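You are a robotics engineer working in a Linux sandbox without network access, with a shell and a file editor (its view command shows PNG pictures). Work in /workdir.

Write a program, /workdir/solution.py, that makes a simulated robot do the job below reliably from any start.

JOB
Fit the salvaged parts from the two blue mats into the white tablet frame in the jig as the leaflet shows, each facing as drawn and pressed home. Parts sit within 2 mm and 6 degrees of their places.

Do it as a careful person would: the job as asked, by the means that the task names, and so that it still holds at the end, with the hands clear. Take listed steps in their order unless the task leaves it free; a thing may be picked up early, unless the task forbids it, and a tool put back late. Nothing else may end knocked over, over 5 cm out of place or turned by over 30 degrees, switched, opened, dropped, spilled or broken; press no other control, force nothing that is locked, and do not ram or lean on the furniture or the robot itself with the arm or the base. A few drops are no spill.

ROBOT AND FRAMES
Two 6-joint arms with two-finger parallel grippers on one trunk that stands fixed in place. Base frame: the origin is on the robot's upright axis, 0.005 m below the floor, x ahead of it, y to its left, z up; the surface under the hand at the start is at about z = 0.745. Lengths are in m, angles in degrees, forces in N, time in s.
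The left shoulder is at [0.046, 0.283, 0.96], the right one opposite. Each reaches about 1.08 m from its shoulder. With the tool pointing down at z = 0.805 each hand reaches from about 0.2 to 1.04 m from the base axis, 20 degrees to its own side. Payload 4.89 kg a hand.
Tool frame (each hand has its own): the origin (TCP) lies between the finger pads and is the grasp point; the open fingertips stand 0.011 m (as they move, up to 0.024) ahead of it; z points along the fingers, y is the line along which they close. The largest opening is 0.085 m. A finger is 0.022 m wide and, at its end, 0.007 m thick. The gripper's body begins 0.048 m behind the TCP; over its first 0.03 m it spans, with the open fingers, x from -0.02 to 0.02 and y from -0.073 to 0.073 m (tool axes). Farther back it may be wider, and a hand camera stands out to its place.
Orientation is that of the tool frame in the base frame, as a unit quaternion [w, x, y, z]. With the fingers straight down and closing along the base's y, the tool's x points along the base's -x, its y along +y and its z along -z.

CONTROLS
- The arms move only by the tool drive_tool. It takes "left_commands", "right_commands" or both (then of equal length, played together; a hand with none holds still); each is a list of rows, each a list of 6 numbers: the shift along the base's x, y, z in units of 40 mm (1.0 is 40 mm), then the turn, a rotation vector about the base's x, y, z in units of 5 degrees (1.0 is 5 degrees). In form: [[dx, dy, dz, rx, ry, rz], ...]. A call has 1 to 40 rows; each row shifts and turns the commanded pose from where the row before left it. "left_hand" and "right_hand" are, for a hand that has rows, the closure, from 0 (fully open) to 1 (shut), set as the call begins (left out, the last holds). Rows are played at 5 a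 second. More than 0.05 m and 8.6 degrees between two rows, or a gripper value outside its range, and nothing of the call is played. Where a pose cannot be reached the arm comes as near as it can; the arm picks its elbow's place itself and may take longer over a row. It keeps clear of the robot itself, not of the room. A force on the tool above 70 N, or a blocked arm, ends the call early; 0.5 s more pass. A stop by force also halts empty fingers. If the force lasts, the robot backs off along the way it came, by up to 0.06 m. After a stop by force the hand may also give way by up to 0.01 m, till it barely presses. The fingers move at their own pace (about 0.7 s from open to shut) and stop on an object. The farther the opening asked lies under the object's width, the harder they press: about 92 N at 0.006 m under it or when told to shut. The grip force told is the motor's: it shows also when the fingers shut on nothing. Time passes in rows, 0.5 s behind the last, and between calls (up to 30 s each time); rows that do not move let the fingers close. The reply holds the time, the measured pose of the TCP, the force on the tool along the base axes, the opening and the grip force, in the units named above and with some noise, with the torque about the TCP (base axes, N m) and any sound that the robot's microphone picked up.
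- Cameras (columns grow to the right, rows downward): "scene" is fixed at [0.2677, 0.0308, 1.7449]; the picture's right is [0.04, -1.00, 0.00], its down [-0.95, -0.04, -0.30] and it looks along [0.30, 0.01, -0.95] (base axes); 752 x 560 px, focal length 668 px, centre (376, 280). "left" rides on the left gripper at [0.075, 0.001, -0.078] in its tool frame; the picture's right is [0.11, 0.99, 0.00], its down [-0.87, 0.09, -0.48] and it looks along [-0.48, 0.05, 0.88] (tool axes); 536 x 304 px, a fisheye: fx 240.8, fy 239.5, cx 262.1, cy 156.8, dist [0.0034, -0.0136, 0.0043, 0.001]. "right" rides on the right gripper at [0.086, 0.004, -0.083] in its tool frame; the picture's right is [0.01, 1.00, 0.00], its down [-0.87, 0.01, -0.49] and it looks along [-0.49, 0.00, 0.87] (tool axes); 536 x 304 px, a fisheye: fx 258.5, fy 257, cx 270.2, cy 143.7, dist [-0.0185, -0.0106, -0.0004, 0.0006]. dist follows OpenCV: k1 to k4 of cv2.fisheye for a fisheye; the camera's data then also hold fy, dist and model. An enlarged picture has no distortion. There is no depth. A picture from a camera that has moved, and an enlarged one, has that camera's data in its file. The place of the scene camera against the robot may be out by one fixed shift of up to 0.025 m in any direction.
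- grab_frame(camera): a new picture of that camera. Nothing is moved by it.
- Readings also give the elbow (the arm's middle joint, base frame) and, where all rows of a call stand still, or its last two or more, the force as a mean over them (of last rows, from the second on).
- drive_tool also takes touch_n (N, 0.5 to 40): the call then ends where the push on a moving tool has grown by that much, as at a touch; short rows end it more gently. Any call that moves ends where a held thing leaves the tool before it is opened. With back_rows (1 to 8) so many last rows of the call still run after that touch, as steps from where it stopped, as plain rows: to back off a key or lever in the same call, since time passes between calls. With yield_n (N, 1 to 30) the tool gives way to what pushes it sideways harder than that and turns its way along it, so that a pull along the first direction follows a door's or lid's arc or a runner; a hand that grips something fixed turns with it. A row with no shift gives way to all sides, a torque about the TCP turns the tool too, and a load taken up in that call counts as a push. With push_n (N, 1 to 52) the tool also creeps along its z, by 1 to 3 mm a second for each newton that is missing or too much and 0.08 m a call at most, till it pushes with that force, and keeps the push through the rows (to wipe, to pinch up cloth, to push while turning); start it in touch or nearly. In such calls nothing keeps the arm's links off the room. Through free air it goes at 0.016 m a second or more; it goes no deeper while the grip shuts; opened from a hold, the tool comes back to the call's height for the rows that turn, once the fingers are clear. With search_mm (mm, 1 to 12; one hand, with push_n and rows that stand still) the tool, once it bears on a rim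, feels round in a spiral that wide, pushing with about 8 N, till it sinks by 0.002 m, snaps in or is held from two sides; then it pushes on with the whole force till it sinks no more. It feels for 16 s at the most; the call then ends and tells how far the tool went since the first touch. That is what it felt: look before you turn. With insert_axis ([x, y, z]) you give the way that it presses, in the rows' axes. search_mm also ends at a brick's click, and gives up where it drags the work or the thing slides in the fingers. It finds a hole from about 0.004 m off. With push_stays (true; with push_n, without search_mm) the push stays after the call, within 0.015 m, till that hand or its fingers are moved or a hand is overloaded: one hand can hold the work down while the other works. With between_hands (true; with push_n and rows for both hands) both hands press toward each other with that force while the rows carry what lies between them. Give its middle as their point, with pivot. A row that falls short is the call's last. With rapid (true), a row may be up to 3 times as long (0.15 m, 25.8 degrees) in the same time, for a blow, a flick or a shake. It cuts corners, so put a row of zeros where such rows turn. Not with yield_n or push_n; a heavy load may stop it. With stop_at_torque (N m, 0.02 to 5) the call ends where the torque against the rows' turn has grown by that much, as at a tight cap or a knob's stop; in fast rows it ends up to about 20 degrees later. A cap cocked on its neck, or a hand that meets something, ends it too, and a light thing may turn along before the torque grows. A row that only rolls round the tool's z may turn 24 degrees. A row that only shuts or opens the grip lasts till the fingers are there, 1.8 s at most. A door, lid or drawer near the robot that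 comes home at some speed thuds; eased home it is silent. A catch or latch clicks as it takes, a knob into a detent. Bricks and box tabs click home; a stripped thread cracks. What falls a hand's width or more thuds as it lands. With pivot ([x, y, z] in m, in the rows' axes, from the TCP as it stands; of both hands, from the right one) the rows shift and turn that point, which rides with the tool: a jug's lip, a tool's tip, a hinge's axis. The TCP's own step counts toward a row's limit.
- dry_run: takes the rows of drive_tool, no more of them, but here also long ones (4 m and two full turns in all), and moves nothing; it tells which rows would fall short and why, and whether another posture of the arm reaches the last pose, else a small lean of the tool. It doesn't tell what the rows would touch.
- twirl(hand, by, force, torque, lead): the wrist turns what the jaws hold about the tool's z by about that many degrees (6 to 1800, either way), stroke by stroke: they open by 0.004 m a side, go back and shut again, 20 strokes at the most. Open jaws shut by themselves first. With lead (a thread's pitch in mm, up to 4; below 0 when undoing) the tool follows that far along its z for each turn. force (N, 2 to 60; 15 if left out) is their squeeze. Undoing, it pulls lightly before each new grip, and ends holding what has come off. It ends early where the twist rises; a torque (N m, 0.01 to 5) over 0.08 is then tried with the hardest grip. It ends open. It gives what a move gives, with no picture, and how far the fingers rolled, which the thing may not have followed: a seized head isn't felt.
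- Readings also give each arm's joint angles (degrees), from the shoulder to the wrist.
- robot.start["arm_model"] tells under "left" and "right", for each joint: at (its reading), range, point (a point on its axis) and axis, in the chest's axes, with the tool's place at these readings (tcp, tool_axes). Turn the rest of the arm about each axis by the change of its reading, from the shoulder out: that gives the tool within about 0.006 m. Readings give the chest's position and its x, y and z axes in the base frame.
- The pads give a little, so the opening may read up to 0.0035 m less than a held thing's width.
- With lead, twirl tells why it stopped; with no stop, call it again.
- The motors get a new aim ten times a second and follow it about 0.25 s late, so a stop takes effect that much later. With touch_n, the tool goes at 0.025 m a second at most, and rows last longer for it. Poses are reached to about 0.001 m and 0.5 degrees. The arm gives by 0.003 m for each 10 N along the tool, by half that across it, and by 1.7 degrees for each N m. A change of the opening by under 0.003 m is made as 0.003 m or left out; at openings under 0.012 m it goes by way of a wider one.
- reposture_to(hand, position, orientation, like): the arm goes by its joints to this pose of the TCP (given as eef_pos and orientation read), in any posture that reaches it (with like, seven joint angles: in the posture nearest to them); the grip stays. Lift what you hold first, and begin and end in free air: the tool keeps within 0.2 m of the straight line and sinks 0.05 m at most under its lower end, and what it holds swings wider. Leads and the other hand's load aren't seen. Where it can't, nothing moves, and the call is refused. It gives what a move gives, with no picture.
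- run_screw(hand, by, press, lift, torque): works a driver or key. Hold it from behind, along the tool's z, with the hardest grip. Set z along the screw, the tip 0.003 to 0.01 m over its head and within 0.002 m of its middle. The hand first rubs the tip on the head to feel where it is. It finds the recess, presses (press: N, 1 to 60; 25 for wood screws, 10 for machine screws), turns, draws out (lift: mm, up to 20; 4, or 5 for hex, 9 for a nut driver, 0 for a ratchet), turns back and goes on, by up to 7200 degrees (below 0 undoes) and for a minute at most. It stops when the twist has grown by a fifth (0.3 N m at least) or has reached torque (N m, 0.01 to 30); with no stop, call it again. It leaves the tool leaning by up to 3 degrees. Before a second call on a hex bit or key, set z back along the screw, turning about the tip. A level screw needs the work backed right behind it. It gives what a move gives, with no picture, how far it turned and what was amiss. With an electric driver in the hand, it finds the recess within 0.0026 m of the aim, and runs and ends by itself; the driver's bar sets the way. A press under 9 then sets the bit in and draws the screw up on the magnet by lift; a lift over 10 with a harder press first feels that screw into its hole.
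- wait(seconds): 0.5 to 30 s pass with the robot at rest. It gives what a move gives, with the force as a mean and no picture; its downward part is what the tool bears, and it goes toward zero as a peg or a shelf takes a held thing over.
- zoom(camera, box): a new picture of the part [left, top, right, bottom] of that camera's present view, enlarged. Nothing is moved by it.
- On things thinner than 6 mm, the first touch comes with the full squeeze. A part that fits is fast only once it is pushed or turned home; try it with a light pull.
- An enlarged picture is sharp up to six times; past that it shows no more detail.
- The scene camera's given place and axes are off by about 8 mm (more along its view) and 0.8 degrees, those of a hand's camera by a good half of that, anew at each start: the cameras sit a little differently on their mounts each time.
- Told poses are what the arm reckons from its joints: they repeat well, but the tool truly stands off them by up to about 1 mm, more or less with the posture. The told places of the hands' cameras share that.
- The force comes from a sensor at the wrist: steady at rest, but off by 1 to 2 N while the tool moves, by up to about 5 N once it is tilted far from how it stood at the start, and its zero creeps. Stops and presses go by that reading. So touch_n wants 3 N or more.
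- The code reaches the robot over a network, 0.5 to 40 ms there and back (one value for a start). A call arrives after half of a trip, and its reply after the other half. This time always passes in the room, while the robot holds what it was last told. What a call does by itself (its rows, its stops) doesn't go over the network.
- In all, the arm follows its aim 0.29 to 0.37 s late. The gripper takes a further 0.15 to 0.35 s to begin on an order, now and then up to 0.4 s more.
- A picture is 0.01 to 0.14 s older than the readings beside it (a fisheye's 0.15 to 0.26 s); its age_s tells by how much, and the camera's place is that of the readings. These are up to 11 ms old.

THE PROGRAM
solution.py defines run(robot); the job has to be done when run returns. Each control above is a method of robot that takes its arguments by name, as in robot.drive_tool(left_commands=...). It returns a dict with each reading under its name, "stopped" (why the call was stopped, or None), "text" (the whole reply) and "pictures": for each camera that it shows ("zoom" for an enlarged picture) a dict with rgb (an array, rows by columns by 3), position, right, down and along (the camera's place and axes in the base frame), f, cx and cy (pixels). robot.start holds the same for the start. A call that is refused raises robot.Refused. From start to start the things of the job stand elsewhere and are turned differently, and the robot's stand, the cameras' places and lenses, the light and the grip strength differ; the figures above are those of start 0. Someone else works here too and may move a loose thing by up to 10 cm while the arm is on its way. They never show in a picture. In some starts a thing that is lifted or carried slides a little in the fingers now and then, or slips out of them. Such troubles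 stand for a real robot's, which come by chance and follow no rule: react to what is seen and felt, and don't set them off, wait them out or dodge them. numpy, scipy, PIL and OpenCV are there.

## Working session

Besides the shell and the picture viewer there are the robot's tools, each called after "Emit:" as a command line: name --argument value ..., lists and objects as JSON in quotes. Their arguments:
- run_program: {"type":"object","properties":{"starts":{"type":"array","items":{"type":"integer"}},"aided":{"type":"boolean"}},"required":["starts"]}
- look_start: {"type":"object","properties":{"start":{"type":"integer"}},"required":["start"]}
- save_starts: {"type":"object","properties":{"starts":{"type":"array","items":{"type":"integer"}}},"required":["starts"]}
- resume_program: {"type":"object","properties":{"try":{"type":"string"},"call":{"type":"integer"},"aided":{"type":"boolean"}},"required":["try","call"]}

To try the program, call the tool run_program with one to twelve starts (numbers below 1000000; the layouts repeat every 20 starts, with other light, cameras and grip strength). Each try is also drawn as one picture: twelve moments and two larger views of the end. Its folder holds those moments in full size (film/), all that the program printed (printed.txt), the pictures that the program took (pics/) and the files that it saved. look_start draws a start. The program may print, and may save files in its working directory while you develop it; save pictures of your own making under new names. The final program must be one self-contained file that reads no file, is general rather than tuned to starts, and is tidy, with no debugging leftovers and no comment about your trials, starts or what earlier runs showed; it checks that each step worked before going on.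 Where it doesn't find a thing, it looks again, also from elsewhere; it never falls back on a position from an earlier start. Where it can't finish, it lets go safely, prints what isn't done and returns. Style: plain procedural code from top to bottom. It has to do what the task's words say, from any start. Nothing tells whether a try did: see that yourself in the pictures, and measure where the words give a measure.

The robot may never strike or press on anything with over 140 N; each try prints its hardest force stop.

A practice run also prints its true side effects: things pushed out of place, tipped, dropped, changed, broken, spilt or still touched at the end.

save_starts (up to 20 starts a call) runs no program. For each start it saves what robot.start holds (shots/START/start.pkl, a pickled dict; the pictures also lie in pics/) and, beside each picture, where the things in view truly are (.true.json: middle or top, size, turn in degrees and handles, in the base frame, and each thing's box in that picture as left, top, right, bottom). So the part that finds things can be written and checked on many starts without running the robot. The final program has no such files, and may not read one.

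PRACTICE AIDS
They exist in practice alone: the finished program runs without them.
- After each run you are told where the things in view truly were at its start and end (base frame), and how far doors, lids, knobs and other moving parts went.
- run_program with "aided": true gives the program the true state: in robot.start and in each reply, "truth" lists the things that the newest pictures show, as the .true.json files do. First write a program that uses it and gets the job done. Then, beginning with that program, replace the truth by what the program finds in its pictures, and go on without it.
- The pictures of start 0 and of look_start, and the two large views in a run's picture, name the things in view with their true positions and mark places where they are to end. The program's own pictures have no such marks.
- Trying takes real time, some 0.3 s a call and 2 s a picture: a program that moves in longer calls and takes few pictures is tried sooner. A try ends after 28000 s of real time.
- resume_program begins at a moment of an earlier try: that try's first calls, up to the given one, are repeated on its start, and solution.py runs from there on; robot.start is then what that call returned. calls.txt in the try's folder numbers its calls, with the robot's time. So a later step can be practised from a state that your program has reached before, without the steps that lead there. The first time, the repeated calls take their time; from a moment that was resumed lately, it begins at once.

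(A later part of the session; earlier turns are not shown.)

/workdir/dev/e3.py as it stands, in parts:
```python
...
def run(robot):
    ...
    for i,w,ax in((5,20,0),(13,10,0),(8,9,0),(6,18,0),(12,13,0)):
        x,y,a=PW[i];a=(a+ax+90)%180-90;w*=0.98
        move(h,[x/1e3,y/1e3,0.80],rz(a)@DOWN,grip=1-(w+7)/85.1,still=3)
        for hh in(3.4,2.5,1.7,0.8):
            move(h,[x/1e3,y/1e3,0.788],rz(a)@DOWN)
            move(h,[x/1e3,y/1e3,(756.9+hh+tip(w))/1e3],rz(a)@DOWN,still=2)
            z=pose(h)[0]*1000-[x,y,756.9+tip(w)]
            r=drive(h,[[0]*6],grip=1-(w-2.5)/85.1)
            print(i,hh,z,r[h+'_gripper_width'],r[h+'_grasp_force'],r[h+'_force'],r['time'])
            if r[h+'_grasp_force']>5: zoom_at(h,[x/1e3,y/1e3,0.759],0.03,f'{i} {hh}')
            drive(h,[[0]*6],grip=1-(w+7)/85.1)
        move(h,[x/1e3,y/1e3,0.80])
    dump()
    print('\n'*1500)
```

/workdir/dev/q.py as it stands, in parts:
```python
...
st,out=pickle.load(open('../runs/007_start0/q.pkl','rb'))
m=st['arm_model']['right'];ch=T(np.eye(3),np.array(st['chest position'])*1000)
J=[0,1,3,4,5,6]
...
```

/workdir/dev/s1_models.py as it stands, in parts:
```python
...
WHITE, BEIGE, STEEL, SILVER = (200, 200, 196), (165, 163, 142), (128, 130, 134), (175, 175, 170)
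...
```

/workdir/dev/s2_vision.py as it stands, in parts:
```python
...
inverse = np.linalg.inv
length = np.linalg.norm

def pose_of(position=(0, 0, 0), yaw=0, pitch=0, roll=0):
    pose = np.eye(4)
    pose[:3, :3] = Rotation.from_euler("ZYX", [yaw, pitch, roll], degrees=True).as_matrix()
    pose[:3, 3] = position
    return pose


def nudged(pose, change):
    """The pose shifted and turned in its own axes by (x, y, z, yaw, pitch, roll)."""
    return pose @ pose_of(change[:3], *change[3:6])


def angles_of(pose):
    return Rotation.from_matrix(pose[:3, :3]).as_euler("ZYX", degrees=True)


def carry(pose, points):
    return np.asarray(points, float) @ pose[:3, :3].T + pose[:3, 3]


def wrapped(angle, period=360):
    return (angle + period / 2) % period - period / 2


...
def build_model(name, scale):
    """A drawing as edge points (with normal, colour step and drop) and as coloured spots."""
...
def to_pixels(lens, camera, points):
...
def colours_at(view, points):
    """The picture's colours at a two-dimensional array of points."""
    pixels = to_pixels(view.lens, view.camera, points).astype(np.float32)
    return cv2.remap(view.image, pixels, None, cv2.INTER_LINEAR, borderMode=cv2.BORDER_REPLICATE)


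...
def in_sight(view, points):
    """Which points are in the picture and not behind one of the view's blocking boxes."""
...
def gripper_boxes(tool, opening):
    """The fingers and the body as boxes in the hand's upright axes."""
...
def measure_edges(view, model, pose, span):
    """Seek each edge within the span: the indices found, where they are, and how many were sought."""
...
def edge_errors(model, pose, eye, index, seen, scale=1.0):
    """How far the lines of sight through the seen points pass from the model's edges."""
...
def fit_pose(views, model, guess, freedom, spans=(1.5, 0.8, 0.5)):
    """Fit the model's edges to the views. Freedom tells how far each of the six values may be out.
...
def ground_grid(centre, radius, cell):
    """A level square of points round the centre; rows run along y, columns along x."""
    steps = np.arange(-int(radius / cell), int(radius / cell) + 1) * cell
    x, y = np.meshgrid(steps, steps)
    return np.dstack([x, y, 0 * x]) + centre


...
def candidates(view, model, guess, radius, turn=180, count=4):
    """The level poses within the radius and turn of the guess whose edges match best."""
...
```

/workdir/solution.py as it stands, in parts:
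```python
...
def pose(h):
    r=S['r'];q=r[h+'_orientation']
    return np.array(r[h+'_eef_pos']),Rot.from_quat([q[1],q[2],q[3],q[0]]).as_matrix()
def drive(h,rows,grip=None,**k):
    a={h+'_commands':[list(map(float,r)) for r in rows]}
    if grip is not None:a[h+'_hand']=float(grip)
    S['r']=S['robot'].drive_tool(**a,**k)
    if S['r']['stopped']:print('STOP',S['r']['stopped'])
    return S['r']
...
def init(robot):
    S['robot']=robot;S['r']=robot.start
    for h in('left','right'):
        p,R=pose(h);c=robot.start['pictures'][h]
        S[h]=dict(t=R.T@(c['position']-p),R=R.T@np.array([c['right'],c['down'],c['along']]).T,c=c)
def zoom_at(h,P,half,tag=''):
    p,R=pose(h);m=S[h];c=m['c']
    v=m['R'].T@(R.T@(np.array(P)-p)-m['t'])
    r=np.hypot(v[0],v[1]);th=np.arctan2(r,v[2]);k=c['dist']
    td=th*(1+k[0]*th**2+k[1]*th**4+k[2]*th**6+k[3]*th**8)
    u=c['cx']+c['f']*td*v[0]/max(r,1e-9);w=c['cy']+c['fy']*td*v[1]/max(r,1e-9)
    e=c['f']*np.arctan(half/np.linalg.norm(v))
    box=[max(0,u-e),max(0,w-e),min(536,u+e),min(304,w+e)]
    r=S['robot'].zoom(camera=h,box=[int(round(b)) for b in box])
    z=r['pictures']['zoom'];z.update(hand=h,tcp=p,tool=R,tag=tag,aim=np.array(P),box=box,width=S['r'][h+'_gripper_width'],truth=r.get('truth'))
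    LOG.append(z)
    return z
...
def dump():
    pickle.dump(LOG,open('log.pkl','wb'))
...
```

View /tmp/v.png

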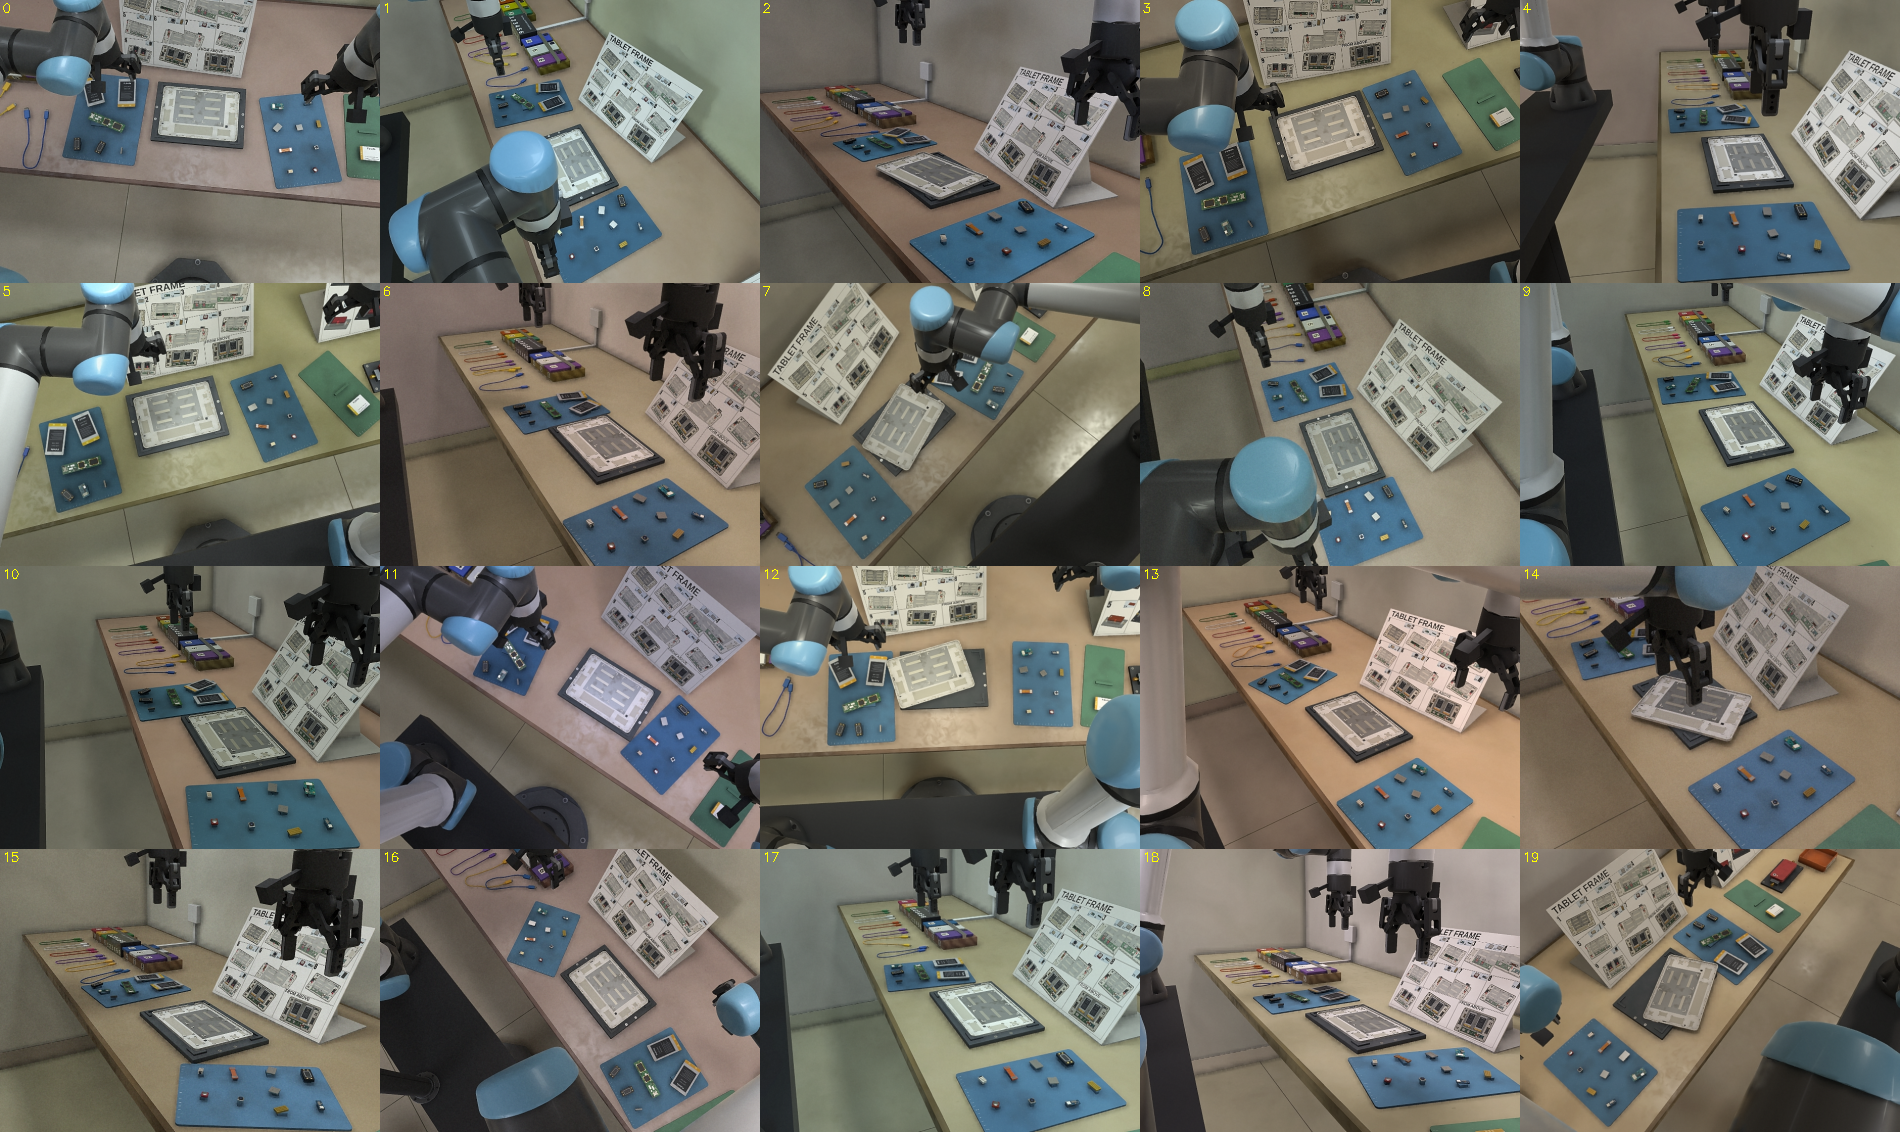

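```bash
cd /workdir/dev; cat > s3_robot.py <<'EOF'

# ---------------------------------------------------------------- the hands

UPRIGHT = np.diag([-1.0, 1.0, -1.0, 1.0])
STILL = [0.0] * 6
WIDEST = 85.1
TABLE = 745


def read(hand, what):
    return np.array(hand.reply[hand.name + "_" + what])


def opening_of(hand):
    return 1000 * float(read(hand, "gripper_width"))


def hand_pose(hand):
    """The TCP's pose in upright axes: z away from the fingertips, y along the closing, the camera at -x."""
    pose = pose_of(1000 * read(hand, "eef_pos"))
    pose[:3, :3] = Rotation.from_quat(np.roll(read(hand, "orientation"), -1)).as_matrix()
    return pose @ UPRIGHT


def told_camera(picture):
    pose = pose_of(1000 * np.array(picture["position"]))
    pose[:3, :3] = Rotation.from_matrix(np.c_[picture["right"], picture["down"], picture["along"]]).as_matrix()
    return pose


def new_hand(robot, name):
    fisheye = robot.start["pictures"][name]
    axis = 1000 * np.array(robot.start["arm_model"][name]["point"][0][:2])
    hand = SimpleNamespace(robot=robot, name=name, reply=robot.start, fisheye=fisheye, axis=axis, fix=np.eye(4),
                           gain=130 / np.median(fisheye["rgb"]), frame=None)
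    hand.mount = inverse(hand_pose(hand)) @ told_camera(fisheye)
    return hand


def wrist_turn(hand, pose):
    """The direction of the arm at this pose, and how far the hand is turned from it."""
    x, y = pose[:2, 3] - hand.axis
    bearing = np.degrees(np.arctan2(y, x) + np.sign(hand.axis[1]) * np.arcsin(min(133 / np.hypot(x, y), 1)))
    return bearing, wrapped(angles_of(pose)[0] - bearing)


def row(shift=(0, 0, 0), turn=(0, 0, 0)):
    return [float(value) for value in (*np.divide(shift, 40), *np.divide(turn, 5))]


def drive(hand, rows, opening=None, **options):
    if opening is not None:
        options[hand.name + "_hand"] = float(np.clip(1 - opening / WIDEST, 0, 1))
    hand.reply = hand.robot.drive_tool(**{hand.name + "_commands": rows}, **options)
    return hand.reply


def move(hand, goal, opening=None, stride=40):
    """Go straight to the pose, turning the way round that the wrist allows."""
    start = hand_pose(hand)
    a, b = (np.r_[pose[:3, 3], sum(wrist_turn(hand, pose)), angles_of(pose)[1:]] for pose in (start, goal))
    count = int(max(length((b - a)[:3]) / stride, length((b - a)[3:]) / 8)) + 1
    way = [pose_of(values[:3], *values[3:]) for values in np.linspace(a, b, count + 1)]
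    rows = [row((q - p)[:3, 3], Rotation.from_matrix(q[:3, :3] @ p[:3, :3].T).as_rotvec(degrees=True))
            for p, q in zip(way, way[1:])] + [STILL] * 2
    for first in range(0, len(rows), 40):
        if drive(hand, rows[first:first + 40], opening)["stopped"]:
            raise RuntimeError("the %s arm was stopped: %s" % (hand.name, hand.reply["stopped"]))


def point_camera(hand, point, distance, yaw=0, tilt=None, opening=None):
    """Set the hand's camera that far from the point, looking at it; from straight above if no tilt is given."""
    if tilt is None:
        tilt = np.degrees(np.arctan2(hand.mount[0, 2], -hand.mount[2, 2]))
    goal = pose_of(point, yaw, tilt)
    goal[:3, 3] -= goal[:3, :3] @ carry(hand.mount, (0, 0, distance))
    move(hand, goal, opening)


def park(hand):
    move(hand, pose_of((400, 1.2 * hand.axis[1], TABLE + 200)))


def stitched(pictures):
    """One lens and image from enlarged pictures that were all taken from one place."""
    f = np.median([p["f"] for p in pictures])
    frames = np.array([(np.array([(0, 0), p["rgb"].shape[1::-1]]) - (p["cx"], p["cy"])) * f / p["f"] for p in pictures])
    low, high = frames[:, 0].min(axis=0), frames[:, 1].max(axis=0)
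    image = np.zeros((*np.rint(high - low).astype(int)[::-1], 3), np.uint8)
    for picture, (x, y) in zip(pictures, frames[:, 0] - low):
        k = f / picture["f"]
        cv2.warpAffine(picture["rgb"], np.array([(k, 0, x + (k - 1) / 2), (0, k, y + (k - 1) / 2)]),
                       image.shape[1::-1], image, borderMode=cv2.BORDER_TRANSPARENT)
    return {**pictures[0], "rgb": image, "f": f, "fy": f, "cx": -low[0], "cy": -low[1]}


def look(hand, points=None, tile=300):
    """A view from the hand's camera: all of it, or round the points, enlarged in tiles of at most so many pixels."""
    tool = hand_pose(hand)
    if points is None:
        picture = hand.robot.grab_frame(camera=hand.name)["pictures"][hand.name]
    else:
        pixels = to_pixels(hand.fisheye, tool @ hand.mount @ hand.fix, points)
        size = np.array(hand.fisheye["rgb"].shape[1::-1])
        low = np.clip(pixels.min(axis=0), 0, size - 40)
        high = np.clip(pixels.max(axis=0), low + 40, size)
        counts = np.ceil((high - low) / tile).astype(int)
        overlap = 16
        step = (high - low - overlap) / counts
        boxes = [np.r_[low + step * at, low + step * at + step + overlap] for at in np.ndindex(*counts)]
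        picture = stitched([hand.robot.zoom(camera=hand.name, box=np.rint(box).astype(int).tolist())["pictures"]["zoom"]
                            for box in boxes])
    image = cv2.GaussianBlur((picture["rgb"] * hand.gain).astype(np.float32), (0, 0), 0.6)
    return SimpleNamespace(lens=picture, camera=told_camera(picture) @ hand.fix, image=image,
                           blockers=gripper_boxes(tool, opening_of(hand)))


def around(model, pose, margin):
    """The corners of a thing's outline, widened by the margin."""
    return carry(pose, model.corners + margin * np.sign(model.corners))


# ---------------------------------------------------------------- the frame and the mats

def spot_frame(hand):
    """Look over the table from high up till the frame shows; returns its rough pose and scale."""
    side = np.sign(hand.axis[1])
    for x, y in ((600, 0), (560, 200), (560, -200), (430, 0)):
        guess = pose_of((x, side * y, TABLE + 14))
        point_camera(hand, guess[:3, 3], 480, opening=WIDEST)
        view = look(hand)
        results = []
        for scale in (0.93, 1.0, 1.07):
            model = build_model("frame", scale)
            for pose in candidates(view, model, guess, 300, count=1):
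                view_near = look(hand, around(model, pose, 30))
                results.append((*fit_pose([view_near], model, pose, (9, 9, 30, 5, 0.3, 0.3), (6, 4, 2, 1.5)), scale))
        results = [result for result in results if result[1] > 0.5]
        if results:
            pose, _, scale = min(results, key=lambda result: abs(result[0][2, 3] - guess[2, 3]))
            return pose, scale
    raise RuntimeError("the frame is not to be seen")


def calibrate(hand, frame, scale):
    """From six views of the frame find how the hand's camera truly sits, the frame's pose and its scale."""
    model, sightings = build_model("frame", scale), []
    for yaw, tilt, distance in ((0, 28, 300), (0, 0, 320), (80, 0, 260), (0, 15, 210), (-80, 0, 260), (0, 0, 220)):
        point_camera(hand, frame[:3, 3], distance, yaw, tilt, WIDEST)
        view = look(hand, around(model, frame, 15), 400)
        for pose in candidates(view, model, frame, 25, turn=4, count=1):
            pose, share = fit_pose([view], model, pose, (9, 9, 15, 3, 2, 2), (5, 3, 2, 1.2))
            if share > 0.5:
                index, seen, _ = measure_edges(view, model, pose, 1.0)
                sightings.append((told_camera(view.lens), index, carry(inverse(view.camera), seen)))
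                white = carry(pose, model.spots[(model.colours == WHITE).all(axis=1)])
                hand.gain = hand.gain * WHITE / np.median(colours_at(view, white[None, in_sight(view, white)])[0], axis=0)
    if len(sightings) < 5:
        raise RuntimeError("the %s camera does not see the frame well" % hand.name)

    def errors(values):
        cameras = [nudged(told, values[:6]) for told, _, _ in sightings]
        return np.concatenate([edge_errors(model, nudged(frame, values[6:12]), camera[:3, 3], index, carry(camera, seen),
                                           1 + values[12]) for camera, (_, index, seen) in zip(cameras, sightings)])

    values = least_squares(errors, np.zeros(13), x_scale="jac", loss="soft_l1", f_scale=0.3).x
    hand.fix, hand.frame = nudged(np.eye(4), values[:6]), nudged(frame, values[6:12])
    note("calibrate", hand.name, len(sightings), values, np.median(np.abs(errors(values))), hand.frame, hand.gain)  #DEV
    return scale * (1 + values[12])

EOF
cat > devtail.py <<'EOF'


# ---- dev only
import pickle, time, traceback
np.set_printoptions(precision=2, suppress=True, linewidth=220)
_D = SimpleNamespace(log=None, n=0, t=0.0, k=0)
def _f(a):
    if isinstance(a, np.ndarray) and a.shape == (4, 4):
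        return "<%.2f %.2f %.2f | %.2f %.2f %.2f>" % (*a[:3, 3], *angles_of(a))
    if isinstance(a, (float, np.floating)):
        return "%.3f" % a
    if isinstance(a, (list, tuple)):
        return "[" + " ".join(_f(x) for x in a) + "]"
    return str(a)
def note(*a):
    s = "%d %.0f " % (_D.n, _D.t) + " ".join(_f(x) for x in a)
    if _D.log is None: print(s)
    else: _D.log.write(s + "\n"); _D.log.flush()
def keep(tag, **k):
    if _D.log is None: return
    def slim(v):
        if isinstance(v, SimpleNamespace) and hasattr(v, "image"):
            return SimpleNamespace(lens={**v.lens, "rgb": cv2.imencode(".png", v.lens["rgb"])[1]}, camera=v.camera, blockers=v.blockers,
                                   gain=v.image.mean(axis=(0, 1)) / v.lens["rgb"].mean(axis=(0, 1)))
        if isinstance(v, list): return [slim(x) for x in v]
        return v
    pickle.dump({a: slim(v) for a, v in k.items()}, open("k%04d_%s.pkl" % (_D.n, tag.replace(" ", "_")), "wb"))
class _R:
    def __init__(s, r): s.r = r; s.start = r.start; s.Refused = r.Refused
    def __getattr__(s, name):
        def call(**k):
            _D.n += 1
            r = getattr(s.r, name)(**k)
            _D.t = r.get("time", _D.t)
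            if name in ("drive_tool", "wait"):
                o = {a: v for a, v in k.items() if "commands" not in a}
                for h in ("left", "right"):
                    if h + "_commands" in k:
                        extra = [l for l in r["text"].split("\n") if l and not l.startswith(("left_", "right_", "time", "chest", "left joints", "right joints"))]
                        note("   .", h[0], len(k[h + "_commands"]), {a: round(v, 2) if isinstance(v, float) else v for a, v in o.items()} or "", np.array(r[h + "_eef_pos"]) * 1000, np.array(r[h + "_force"]),
                             "w %.1f g %.0f" % (r[h + "_gripper_width"] * 1000, r[h + "_grasp_force"]), " / ".join(extra)[:400])
            return r
        return call
_run = run
def run(robot):
    _D.log = open("log.txt", "w"); t = time.time()
    try: _run(_R(robot))
    except Exception: note(traceback.format_exc()); print(traceback.format_exc()[-600:])
    note("real", time.time() - t, "cpu", time.process_time())
EOF
cat > build.sh <<'EOF'
#!/bin/bash
# build.sh piece...   (dev build)
cd /workdir/dev; (cat s1_models.py; echo; echo; cat s2_vision.py s3_robot.py "$@" devtail.py) > ../solution.py; python3 -m py_compile ../solution.py
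EOF
cat > x1.py <<'EOF'

def find_mats(view, centre):
    grid = ground_grid(centre, 650, 3)
    red, green, blue = colours_at(view, grid).transpose(2, 0, 1)
    mask = ((blue > 1.35 * red) & (blue > green) & (blue > 40) & in_sight(view, grid)).astype(np.uint8)
    mask = cv2.morphologyEx(mask, cv2.MORPH_OPEN, np.ones((5, 5), np.uint8))
    outlines = sorted(cv2.findContours(mask, cv2.RETR_EXTERNAL, cv2.CHAIN_APPROX_SIMPLE)[0], key=cv2.contourArea)[-2:]
    return [grid[0, 0] + np.c_[3 * cv2.boxPoints(cv2.minAreaRect(o)), np.zeros(4)] for o in outlines]

def run(robot):
    left, right = hands = [new_hand(robot, n) for n in ("left", "right")]
    park(right)
    frame, scale = spot_frame(left)
    note("spot", frame, scale)
    scale = calibrate(left, frame, scale)
    point_camera(left, left.frame[:3, 3] - (20, 0, 0), 500)
    over = look(left)
    mats = sorted(find_mats(over, left.frame[:3, 3] - (0, 0, 10)), key=lambda m: -m[:, 1].mean())
    note(mats)
    point_camera(left, mats[0].mean(axis=0), 380)
    v1 = look(left, mats[0], 120)
    park(left)
    s2 = calibrate(right, left.frame, scale)
    point_camera(right, mats[1].mean(axis=0), 380)
    v2 = look(right, mats[1], 120)
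    note("scale", scale * 1000, s2 * 1000)
    keep("survey", over=over, views=[v1, v2], mats=mats, frames=[h.frame for h in hands], scale=(scale + s2) / 2, mounts=[h.mount @ h.fix for h in hands])
EOF
chmod +x build.sh; ./build.sh x1.py
```

```text
(no output)
```

Emit:
run_program --starts '[0,12]'

```text
start 0: the program ran to its end; ended at 12 s after 8 calls; force stops 0; side effects: none; picture: runs/008_start0/film.png
truly, at the start (base frame, m): flat tablet battery middle [0.741, 0.346, 0.758], turned 109.0 degrees; flat tablet battery middle [0.739, 0.238, 0.758], turned -87.0 degrees; black tablet speaker middle [0.564, 0.373, 0.758], turned 97.0 degrees; black tablet speaker middle [0.555, 0.302, 0.758], turned 67.0 degrees; green main board middle [0.638, 0.292, 0.758], turned 69.0 degrees; teal charging board middle [0.71, -0.238, 0.758], turned -89.0 degrees; long shield can middle [0.639, -0.236, 0.758], turned 138.0 degrees; square shield can middle [0.642, -0.303, 0.758], turned -76.0 degrees; orange flex link middle [0.567, -0.257, 0.758], turned -81.0 degrees; white headphone jack middle [0.502, -0.267, 0.759], turned -81.0 degrees; gold aerial block middle [0.656, -0.363, 0.758], turned -81.0 degrees; camera module middle [0.579, -0.349, 0.76], turned 106.0 degrees; red buzzer motor middle [0.51, -0.342, 0.759], turned 126.0 degrees; narrow blue board middle [0.725, -0.338, 0.758], turned 90.0 degrees; grey side key middle [0.548, 0.236, 0.758], turned -92.0 degrees; blue parts mat middle [0.659, 0.295, 0.75], turned -95.0 degrees
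truly, at the end (base frame, m): flat tablet battery middle [0.741, 0.346, 0.758], turned 109.0 degrees; flat tablet battery middle [0.739, 0.238, 0.758], turned -87.0 degrees; black tablet speaker middle [0.564, 0.373, 0.758], turned 97.0 degrees; black tablet speaker middle [0.555, 0.302, 0.758], turned 67.0 degrees; green main board middle [0.638, 0.292, 0.758], turned 69.0 degrees; teal charging board middle [0.71, -0.238, 0.758], turned -89.0 degrees; long shield can middle [0.639, -0.236, 0.758], turned 138.0 degrees; square shield can middle [0.642, -0.303, 0.758], turned -76.0 degrees; orange flex link middle [0.567, -0.257, 0.758], turned -81.0 degrees; white headphone jack middle [0.502, -0.267, 0.759], turned -81.0 degrees; gold aerial block middle [0.656, -0.363, 0.758], turned -81.0 degrees; camera module middle [0.579, -0.349, 0.76], turned 106.0 degrees; red buzzer motor middle [0.51, -0.342, 0.759], turned 126.0 degrees; narrow blue board middle [0.725, -0.338, 0.758], turned 90.0 degrees; grey side key middle [0.548, 0.236, 0.758], turned -92.0 degrees; bare tablet frame middle [0.677, 0.005, 0.76], turned -93.0 degrees
Traceback (most recent call last):
  File "solution.py", line 603, in run
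    try: _run(_R(robot))
         ~~~~^^^^^^^^^^^
  File "solution.py", line 544, in run
    scale = calibrate(left, frame, scale)
  File "solution.py", line 516, in calibrate
    hand.gain = hand.gain * WHITE / np.median(colours_at(view, white[None, in_sight(view, white)])[0], axis=0)
                ~~~~~~~~~~^~~~~~~
TypeError: can't multiply sequence by non-int of type 'numpy.float64'

start 12: the program ran to its end; ended at 13 s after 8 calls; force stops 0; side effects: none; picture: runs/008_start12/film.png
truly, at the start (base frame, m): flat tablet battery middle [0.574, 0.279, 0.746], turned -65.0 degrees; flat tablet battery middle [0.572, 0.166, 0.746], turned 82.0 degrees; black tablet speaker middle [0.382, 0.28, 0.746], turned 70.0 degrees; black tablet speaker middle [0.379, 0.222, 0.746], turned 100.0 degrees; green main board middle [0.466, 0.215, 0.746], turned 107.0 degrees; teal charging board middle [0.615, -0.334, 0.745], turned -80.0 degrees; long shield can middle [0.553, -0.317, 0.745], turned 99.0 degrees; square shield can middle [0.538, -0.381, 0.745], turned -62.0 degrees; orange flex link middle [0.479, -0.316, 0.744], turned -94.0 degrees; white headphone jack middle [0.411, -0.317, 0.746], turned -87.0 degrees; gold aerial block middle [0.538, -0.441, 0.745], turned -95.0 degrees; camera module middle [0.468, -0.414, 0.747], turned -90.0 degrees; red buzzer motor middle [0.406, -0.391, 0.746], turned -95.0 degrees; narrow blue board middle [0.609, -0.429, 0.745], turned -95.0 degrees; grey side key middle [0.38, 0.154, 0.746], turned -89.0 degrees; blue parts mat middle [0.49, 0.219, 0.738], turned -89.0 degrees
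truly, at the end (base frame, m): flat tablet battery middle [0.574, 0.279, 0.746], turned -65.0 degrees; flat tablet battery middle [0.572, 0.166, 0.746], turned 82.0 degrees; black tablet speaker middle [0.382, 0.28, 0.746], turned 70.0 degrees; black tablet speaker middle [0.379, 0.222, 0.746], turned 100.0 degrees; green main board middle [0.466, 0.215, 0.746], turned 107.0 degrees; teal charging board middle [0.615, -0.334, 0.745], turned -80.0 degrees; long shield can middle [0.553, -0.317, 0.745], turned 99.0 degrees; square shield can middle [0.538, -0.381, 0.745], turned -62.0 degrees; orange flex link middle [0.479, -0.316, 0.744], turned -94.0 degrees; white headphone jack middle [0.411, -0.317, 0.746], turned -87.0 degrees; gold aerial block middle [0.538, -0.441, 0.745], turned -95.0 degrees; camera module middle [0.468, -0.414, 0.747], turned -90.0 degrees; red buzzer motor middle [0.406, -0.391, 0.746], turned -95.0 degrees; narrow blue board middle [0.609, -0.429, 0.745], turned -95.0 degrees; grey side key middle [0.38, 0.154, 0.746], turned -89.0 degrees; white battery middle [0.422, -0.563, 0.746], turned -102.0 degrees
Traceback (most recent call last):
  File "solution.py", line 603, in run
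    try: _run(_R(robot))
         ~~~~^^^^^^^^^^^
  File "solution.py", line 544, in run
    scale = calibrate(left, frame, scale)
  File "solution.py", line 516, in calibrate
    hand.gain = hand.gain * WHITE / np.median(colours_at(view, white[None, in_sight(view, white)])[0], axis=0)
                ~~~~~~~~~~^~~~~~~
TypeError: can't multiply sequence by non-int of type 'numpy.float64'
```

```bash
cd /workdir/dev; cat ../runs/008_start0/log.txt | head -8; python3 - <<'EOF'
s=open('s3_robot.py').read()
s=s.replace('''    model, sightings = build_model("frame", scale), []''','''    model, sightings, whites = build_model("frame", scale), [], []''')
s=s.replace('''                hand.gain = hand.gain * WHITE / np.median(colours_at(view, white[None, in_sight(view, white)])[0], axis=0)
''','''                whites.append(np.median(colours_at(view, white[None, in_sight(view, white)])[0], axis=0))
''')
s=s.replace('''    note("calibrate", hand.name, len(sightings), values, np.median(np.abs(errors(values))), hand.frame, hand.gain)''','''    hand.gain = hand.gain / np.median(whites, axis=0) * WHITE
    note("calibrate", hand.name, len(sightings), values, np.median(np.abs(errors(values))), hand.frame, hand.gain, np.mean(whites, axis=1))''')
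open('s3_robot.py','w').write(s)
EOF
./build.sh x1.py
```

```text
1 3    . r 11  [ 399.5 -504.4  944.5] [0.3 1.4 0.6] w 85.1 g 0 
2 5    . l 10 {'left_hand': 0.0} [ 629.1   -6.9 1124.6] [-0.8 -0.4  1.3] w 85.1 g 0 left hand out of reach, approached as far as the arm can: row 8 (row 8: joint 3 at its end (1 is at the shoulder); short by 0.018 m and 2.0 degrees)
6 5 spot <681.92 6.31 753.82 | -93.26 0.12 0.17> 1.000
7 12    . l 7 {'left_hand': 0.0} [705.3  -7.9 948.3] [-0.6 -0.4  0.6] w 85.1 g 0 
8 12 Traceback (most recent call last):
  File "solution.py", line 603, in run
    try: _run(_R(robot))
         ~~~~^^^^^^^^^^^
```

Emit:
run_program --starts '[0,12]'

```text
start 0: the program ran to its end; ended at 59 s after 43 calls; force stops 0; side effects: none; picture: runs/009_start0/film.png
truly, at the start (base frame, m): flat tablet battery middle [0.741, 0.346, 0.758], turned 109.0 degrees; flat tablet battery middle [0.739, 0.238, 0.758], turned -87.0 degrees; black tablet speaker middle [0.564, 0.373, 0.758], turned 97.0 degrees; black tablet speaker middle [0.555, 0.302, 0.758], turned 67.0 degrees; green main board middle [0.638, 0.292, 0.758], turned 69.0 degrees; teal charging board middle [0.71, -0.238, 0.758], turned -89.0 degrees; long shield can middle [0.639, -0.236, 0.758], turned 138.0 degrees; square shield can middle [0.642, -0.303, 0.758], turned -76.0 degrees; orange flex link middle [0.567, -0.257, 0.758], turned -81.0 degrees; white headphone jack middle [0.502, -0.267, 0.759], turned -81.0 degrees; gold aerial block middle [0.656, -0.363, 0.758], turned -81.0 degrees; camera module middle [0.579, -0.349, 0.76], turned 106.0 degrees; red buzzer motor middle [0.51, -0.342, 0.759], turned 126.0 degrees; narrow blue board middle [0.725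, -0.338, 0.758], turned 90.0 degrees; grey side key middle [0.548, 0.236, 0.758], turned -92.0 degrees; blue parts mat middle [0.659, 0.295, 0.75], turned -95.0 degrees
truly, at the end (base frame, m): flat tablet battery middle [0.741, 0.346, 0.758], turned 109.0 degrees; flat tablet battery middle [0.739, 0.238, 0.758], turned -87.0 degrees; black tablet speaker middle [0.564, 0.373, 0.758], turned 97.0 degrees; black tablet speaker middle [0.555, 0.302, 0.758], turned 67.0 degrees; green main board middle [0.638, 0.292, 0.758], turned 69.0 degrees; teal charging board middle [0.71, -0.238, 0.758], turned -89.0 degrees; long shield can middle [0.639, -0.236, 0.758], turned 138.0 degrees; square shield can middle [0.642, -0.303, 0.758], turned -76.0 degrees; orange flex link middle [0.567, -0.257, 0.758], turned -81.0 degrees; white headphone jack middle [0.502, -0.267, 0.759], turned -81.0 degrees; gold aerial block middle [0.656, -0.363, 0.758], turned -81.0 degrees; camera module middle [0.579, -0.349, 0.76], turned 106.0 degrees; red buzzer motor middle [0.51, -0.342, 0.759], turned 126.0 degrees; narrow blue board middle [0.725, -0.338, 0.758], turned 90.0 degrees; grey side key middle [0.548, 0.236, 0.758], turned -92.0 degrees; blue charging lead middle [0.557, 0.509, 0.747]

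start 12: the program ran to its end; ended at 59 s after 43 calls; force stops 0; side effects: none; picture: runs/009_start12/film.png
truly, at the start (base frame, m): flat tablet battery middle [0.574, 0.279, 0.746], turned -65.0 degrees; flat tablet battery middle [0.572, 0.166, 0.746], turned 82.0 degrees; black tablet speaker middle [0.382, 0.28, 0.746], turned 70.0 degrees; black tablet speaker middle [0.379, 0.222, 0.746], turned 100.0 degrees; green main board middle [0.466, 0.215, 0.746], turned 107.0 degrees; teal charging board middle [0.615, -0.334, 0.745], turned -80.0 degrees; long shield can middle [0.553, -0.317, 0.745], turned 99.0 degrees; square shield can middle [0.538, -0.381, 0.745], turned -62.0 degrees; orange flex link middle [0.479, -0.316, 0.744], turned -94.0 degrees; white headphone jack middle [0.411, -0.317, 0.746], turned -87.0 degrees; gold aerial block middle [0.538, -0.441, 0.745], turned -95.0 degrees; camera module middle [0.468, -0.414, 0.747], turned -90.0 degrees; red buzzer motor middle [0.406, -0.391, 0.746], turned -95.0 degrees; narrow blue board middle [0.609, -0.429, 0.745], turned -95.0 degrees; grey side key middle [0.38, 0.154, 0.746], turned -89.0 degrees; blue parts mat middle [0.49, 0.219, 0.738], turned -89.0 degrees
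truly, at the end (base frame, m): flat tablet battery middle [0.574, 0.279, 0.746], turned -65.0 degrees; flat tablet battery middle [0.572, 0.166, 0.746], turned 82.0 degrees; black tablet speaker middle [0.382, 0.28, 0.746], turned 70.0 degrees; black tablet speaker middle [0.379, 0.222, 0.746], turned 100.0 degrees; green main board middle [0.466, 0.215, 0.746], turned 107.0 degrees; teal charging board middle [0.615, -0.334, 0.745], turned -80.0 degrees; long shield can middle [0.553, -0.317, 0.745], turned 99.0 degrees; square shield can middle [0.538, -0.381, 0.745], turned -62.0 degrees; orange flex link middle [0.479, -0.316, 0.744], turned -94.0 degrees; white headphone jack middle [0.411, -0.317, 0.746], turned -87.0 degrees; gold aerial block middle [0.538, -0.441, 0.745], turned -95.0 degrees; camera module middle [0.468, -0.414, 0.747], turned -90.0 degrees; red buzzer motor middle [0.406, -0.391, 0.746], turned -95.0 degrees; narrow blue board middle [0.609, -0.429, 0.745], turned -95.0 degrees; grey side key middle [0.38, 0.154, 0.746], turned -89.0 degrees; blue charging lead middle [0.442, 0.486, 0.736]
```

```bash
cd /workdir/runs; grep -v '   \.' 009*/log.txt | cut -c1-330
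```

```text
009_start0/log.txt:6 5 spot <681.92 6.29 753.82 | -93.26 0.12 0.17> 1.000
009_start0/log.txt:18 28 calibrate left 6 [ 2.6  -0.52  4.64  0.33 -0.16  0.29 -0.62 -4.74  5.32 -0.26  0.02 -0.14 -0.02] 0.083 <677.20 7.16 759.12 | -93.52 0.14 0.03> [1.26 1.29 1.32] [221.97 224.62 199.63 219.8  217.05 220.59]
009_start0/log.txt:20 30 [[[506.62 200.55 749.12]
009_start0/log.txt: [788.07 173.75 749.12]
009_start0/log.txt: [808.55 388.8  749.12]
009_start0/log.txt: [527.1  415.6  749.12]] [[ 452.67 -224.03  749.12]
009_start0/log.txt: [ 480.5  -413.26  749.12]
009_start0/log.txt: [ 763.35 -371.67  749.12]
009_start0/log.txt: [ 735.52 -182.44  749.12]]]
009_start0/log.txt:38 56 calibrate right 6 [ 0.05  1.49 -6.83 -0.4   0.27  0.2   0.71 -0.74 -1.03  0.72 -0.17  0.01  0.  ] 0.089 <676.42 6.50 758.09 | -92.80 -0.04 0.04> [1.18 1.19 1.21] [188.18 192.18 185.38 164.75 193.2  179.71]
009_start0/log.txt:43 59 scale 977.275 980.905
009_start0/log.txt:43 59 real 47.903 cpu 7.312
009_start12/log.txt:6 5 spot <555.87 -7.93 758.88 | -73.67 0.72 0.16> 1.000
009_start12/log.txt:18 28 calibrate left 6 [  1.26  -2.35  -0.41   0.89  -0.22   0.09  -0.92  -3.48 -10.17  -0.95   0.47  -0.01   0.02] 0.075 <552.27 -7.89 748.71 | -74.62 1.19 0.13> [1.01 1.04 1.15] [174.04 184.21 174.38 179.99 162.7  174.85]
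009_start12/log.txt:20 31 [[[335.32 318.93 738.71]
009_start12/log.txt: [338.98 110.52 738.71]
009_start12/log.txt: [638.99 115.78 738.71]
009_start12/log.txt: [635.33 324.19 738.71]] [[ 357.06 -452.45  738.71]
009_start12/log.txt: [ 640.68 -475.44  738.71]
009_start12/log.txt: [ 655.74 -289.77  738.71]
009_start12/log.txt: [ 372.11 -266.77  738.71]]]
009_start12/log.txt:38 56 calibrate right 6 [-0.02 -1.58  4.15  0.52 -0.37  0.11  0.67  0.61  0.6  -0.33 -0.01  0.23 -0.  ] 0.090 <553.03 -8.39 749.30 | -74.95 1.19 0.35> [0.91 0.93 1.01] [207.64 199.49 201.64 171.33 179.65 182.41]
009_start12/log.txt:43 59 scale 1022.697 1020.437
009_start12/log.txt:43 59 real 48.694 cpu 7.186
```

```bash
cd /workdir/dev; python3 - <<'EOF'
s=open('s3_robot.py').read()
s=s.replace('''point_camera(hand, guess[:3, 3], 480, opening=WIDEST)''','''point_camera(hand, guess[:3, 3], 450, 0, 12, WIDEST)''')
s=s.replace('''    for yaw, tilt, distance in ((0, 28, 300), (0, 0, 320), (80, 0, 260), (0, 15, 210), (-80, 0, 260), (0, 0, 220)):
        point_camera(hand, frame[:3, 3], distance, yaw, tilt, WIDEST)
''','''    for aside, distance, yaw, tilt in ((0, 320, 0, 0), (0, 230, 0, 28), (80, 220, 0, 0), (0, 220, -85, 0),
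                                       (-80, 220, 0, 0), (0, 220, 85, 0)):
        point_camera(hand, frame[:3, 3] + (0, aside, 0), distance, yaw, tilt, WIDEST)
''')
open('s3_robot.py','w').write(s)
s=open('x1.py').read()
s=s.replace("left.frame[:3, 3] - (20, 0, 0), 500)","left.frame[:3, 3] - (20, 0, 0), 480, 0, 12)")
open('x1.py','w').write(s)
EOF
./build.sh x1.py
```

```text
(no output)
```

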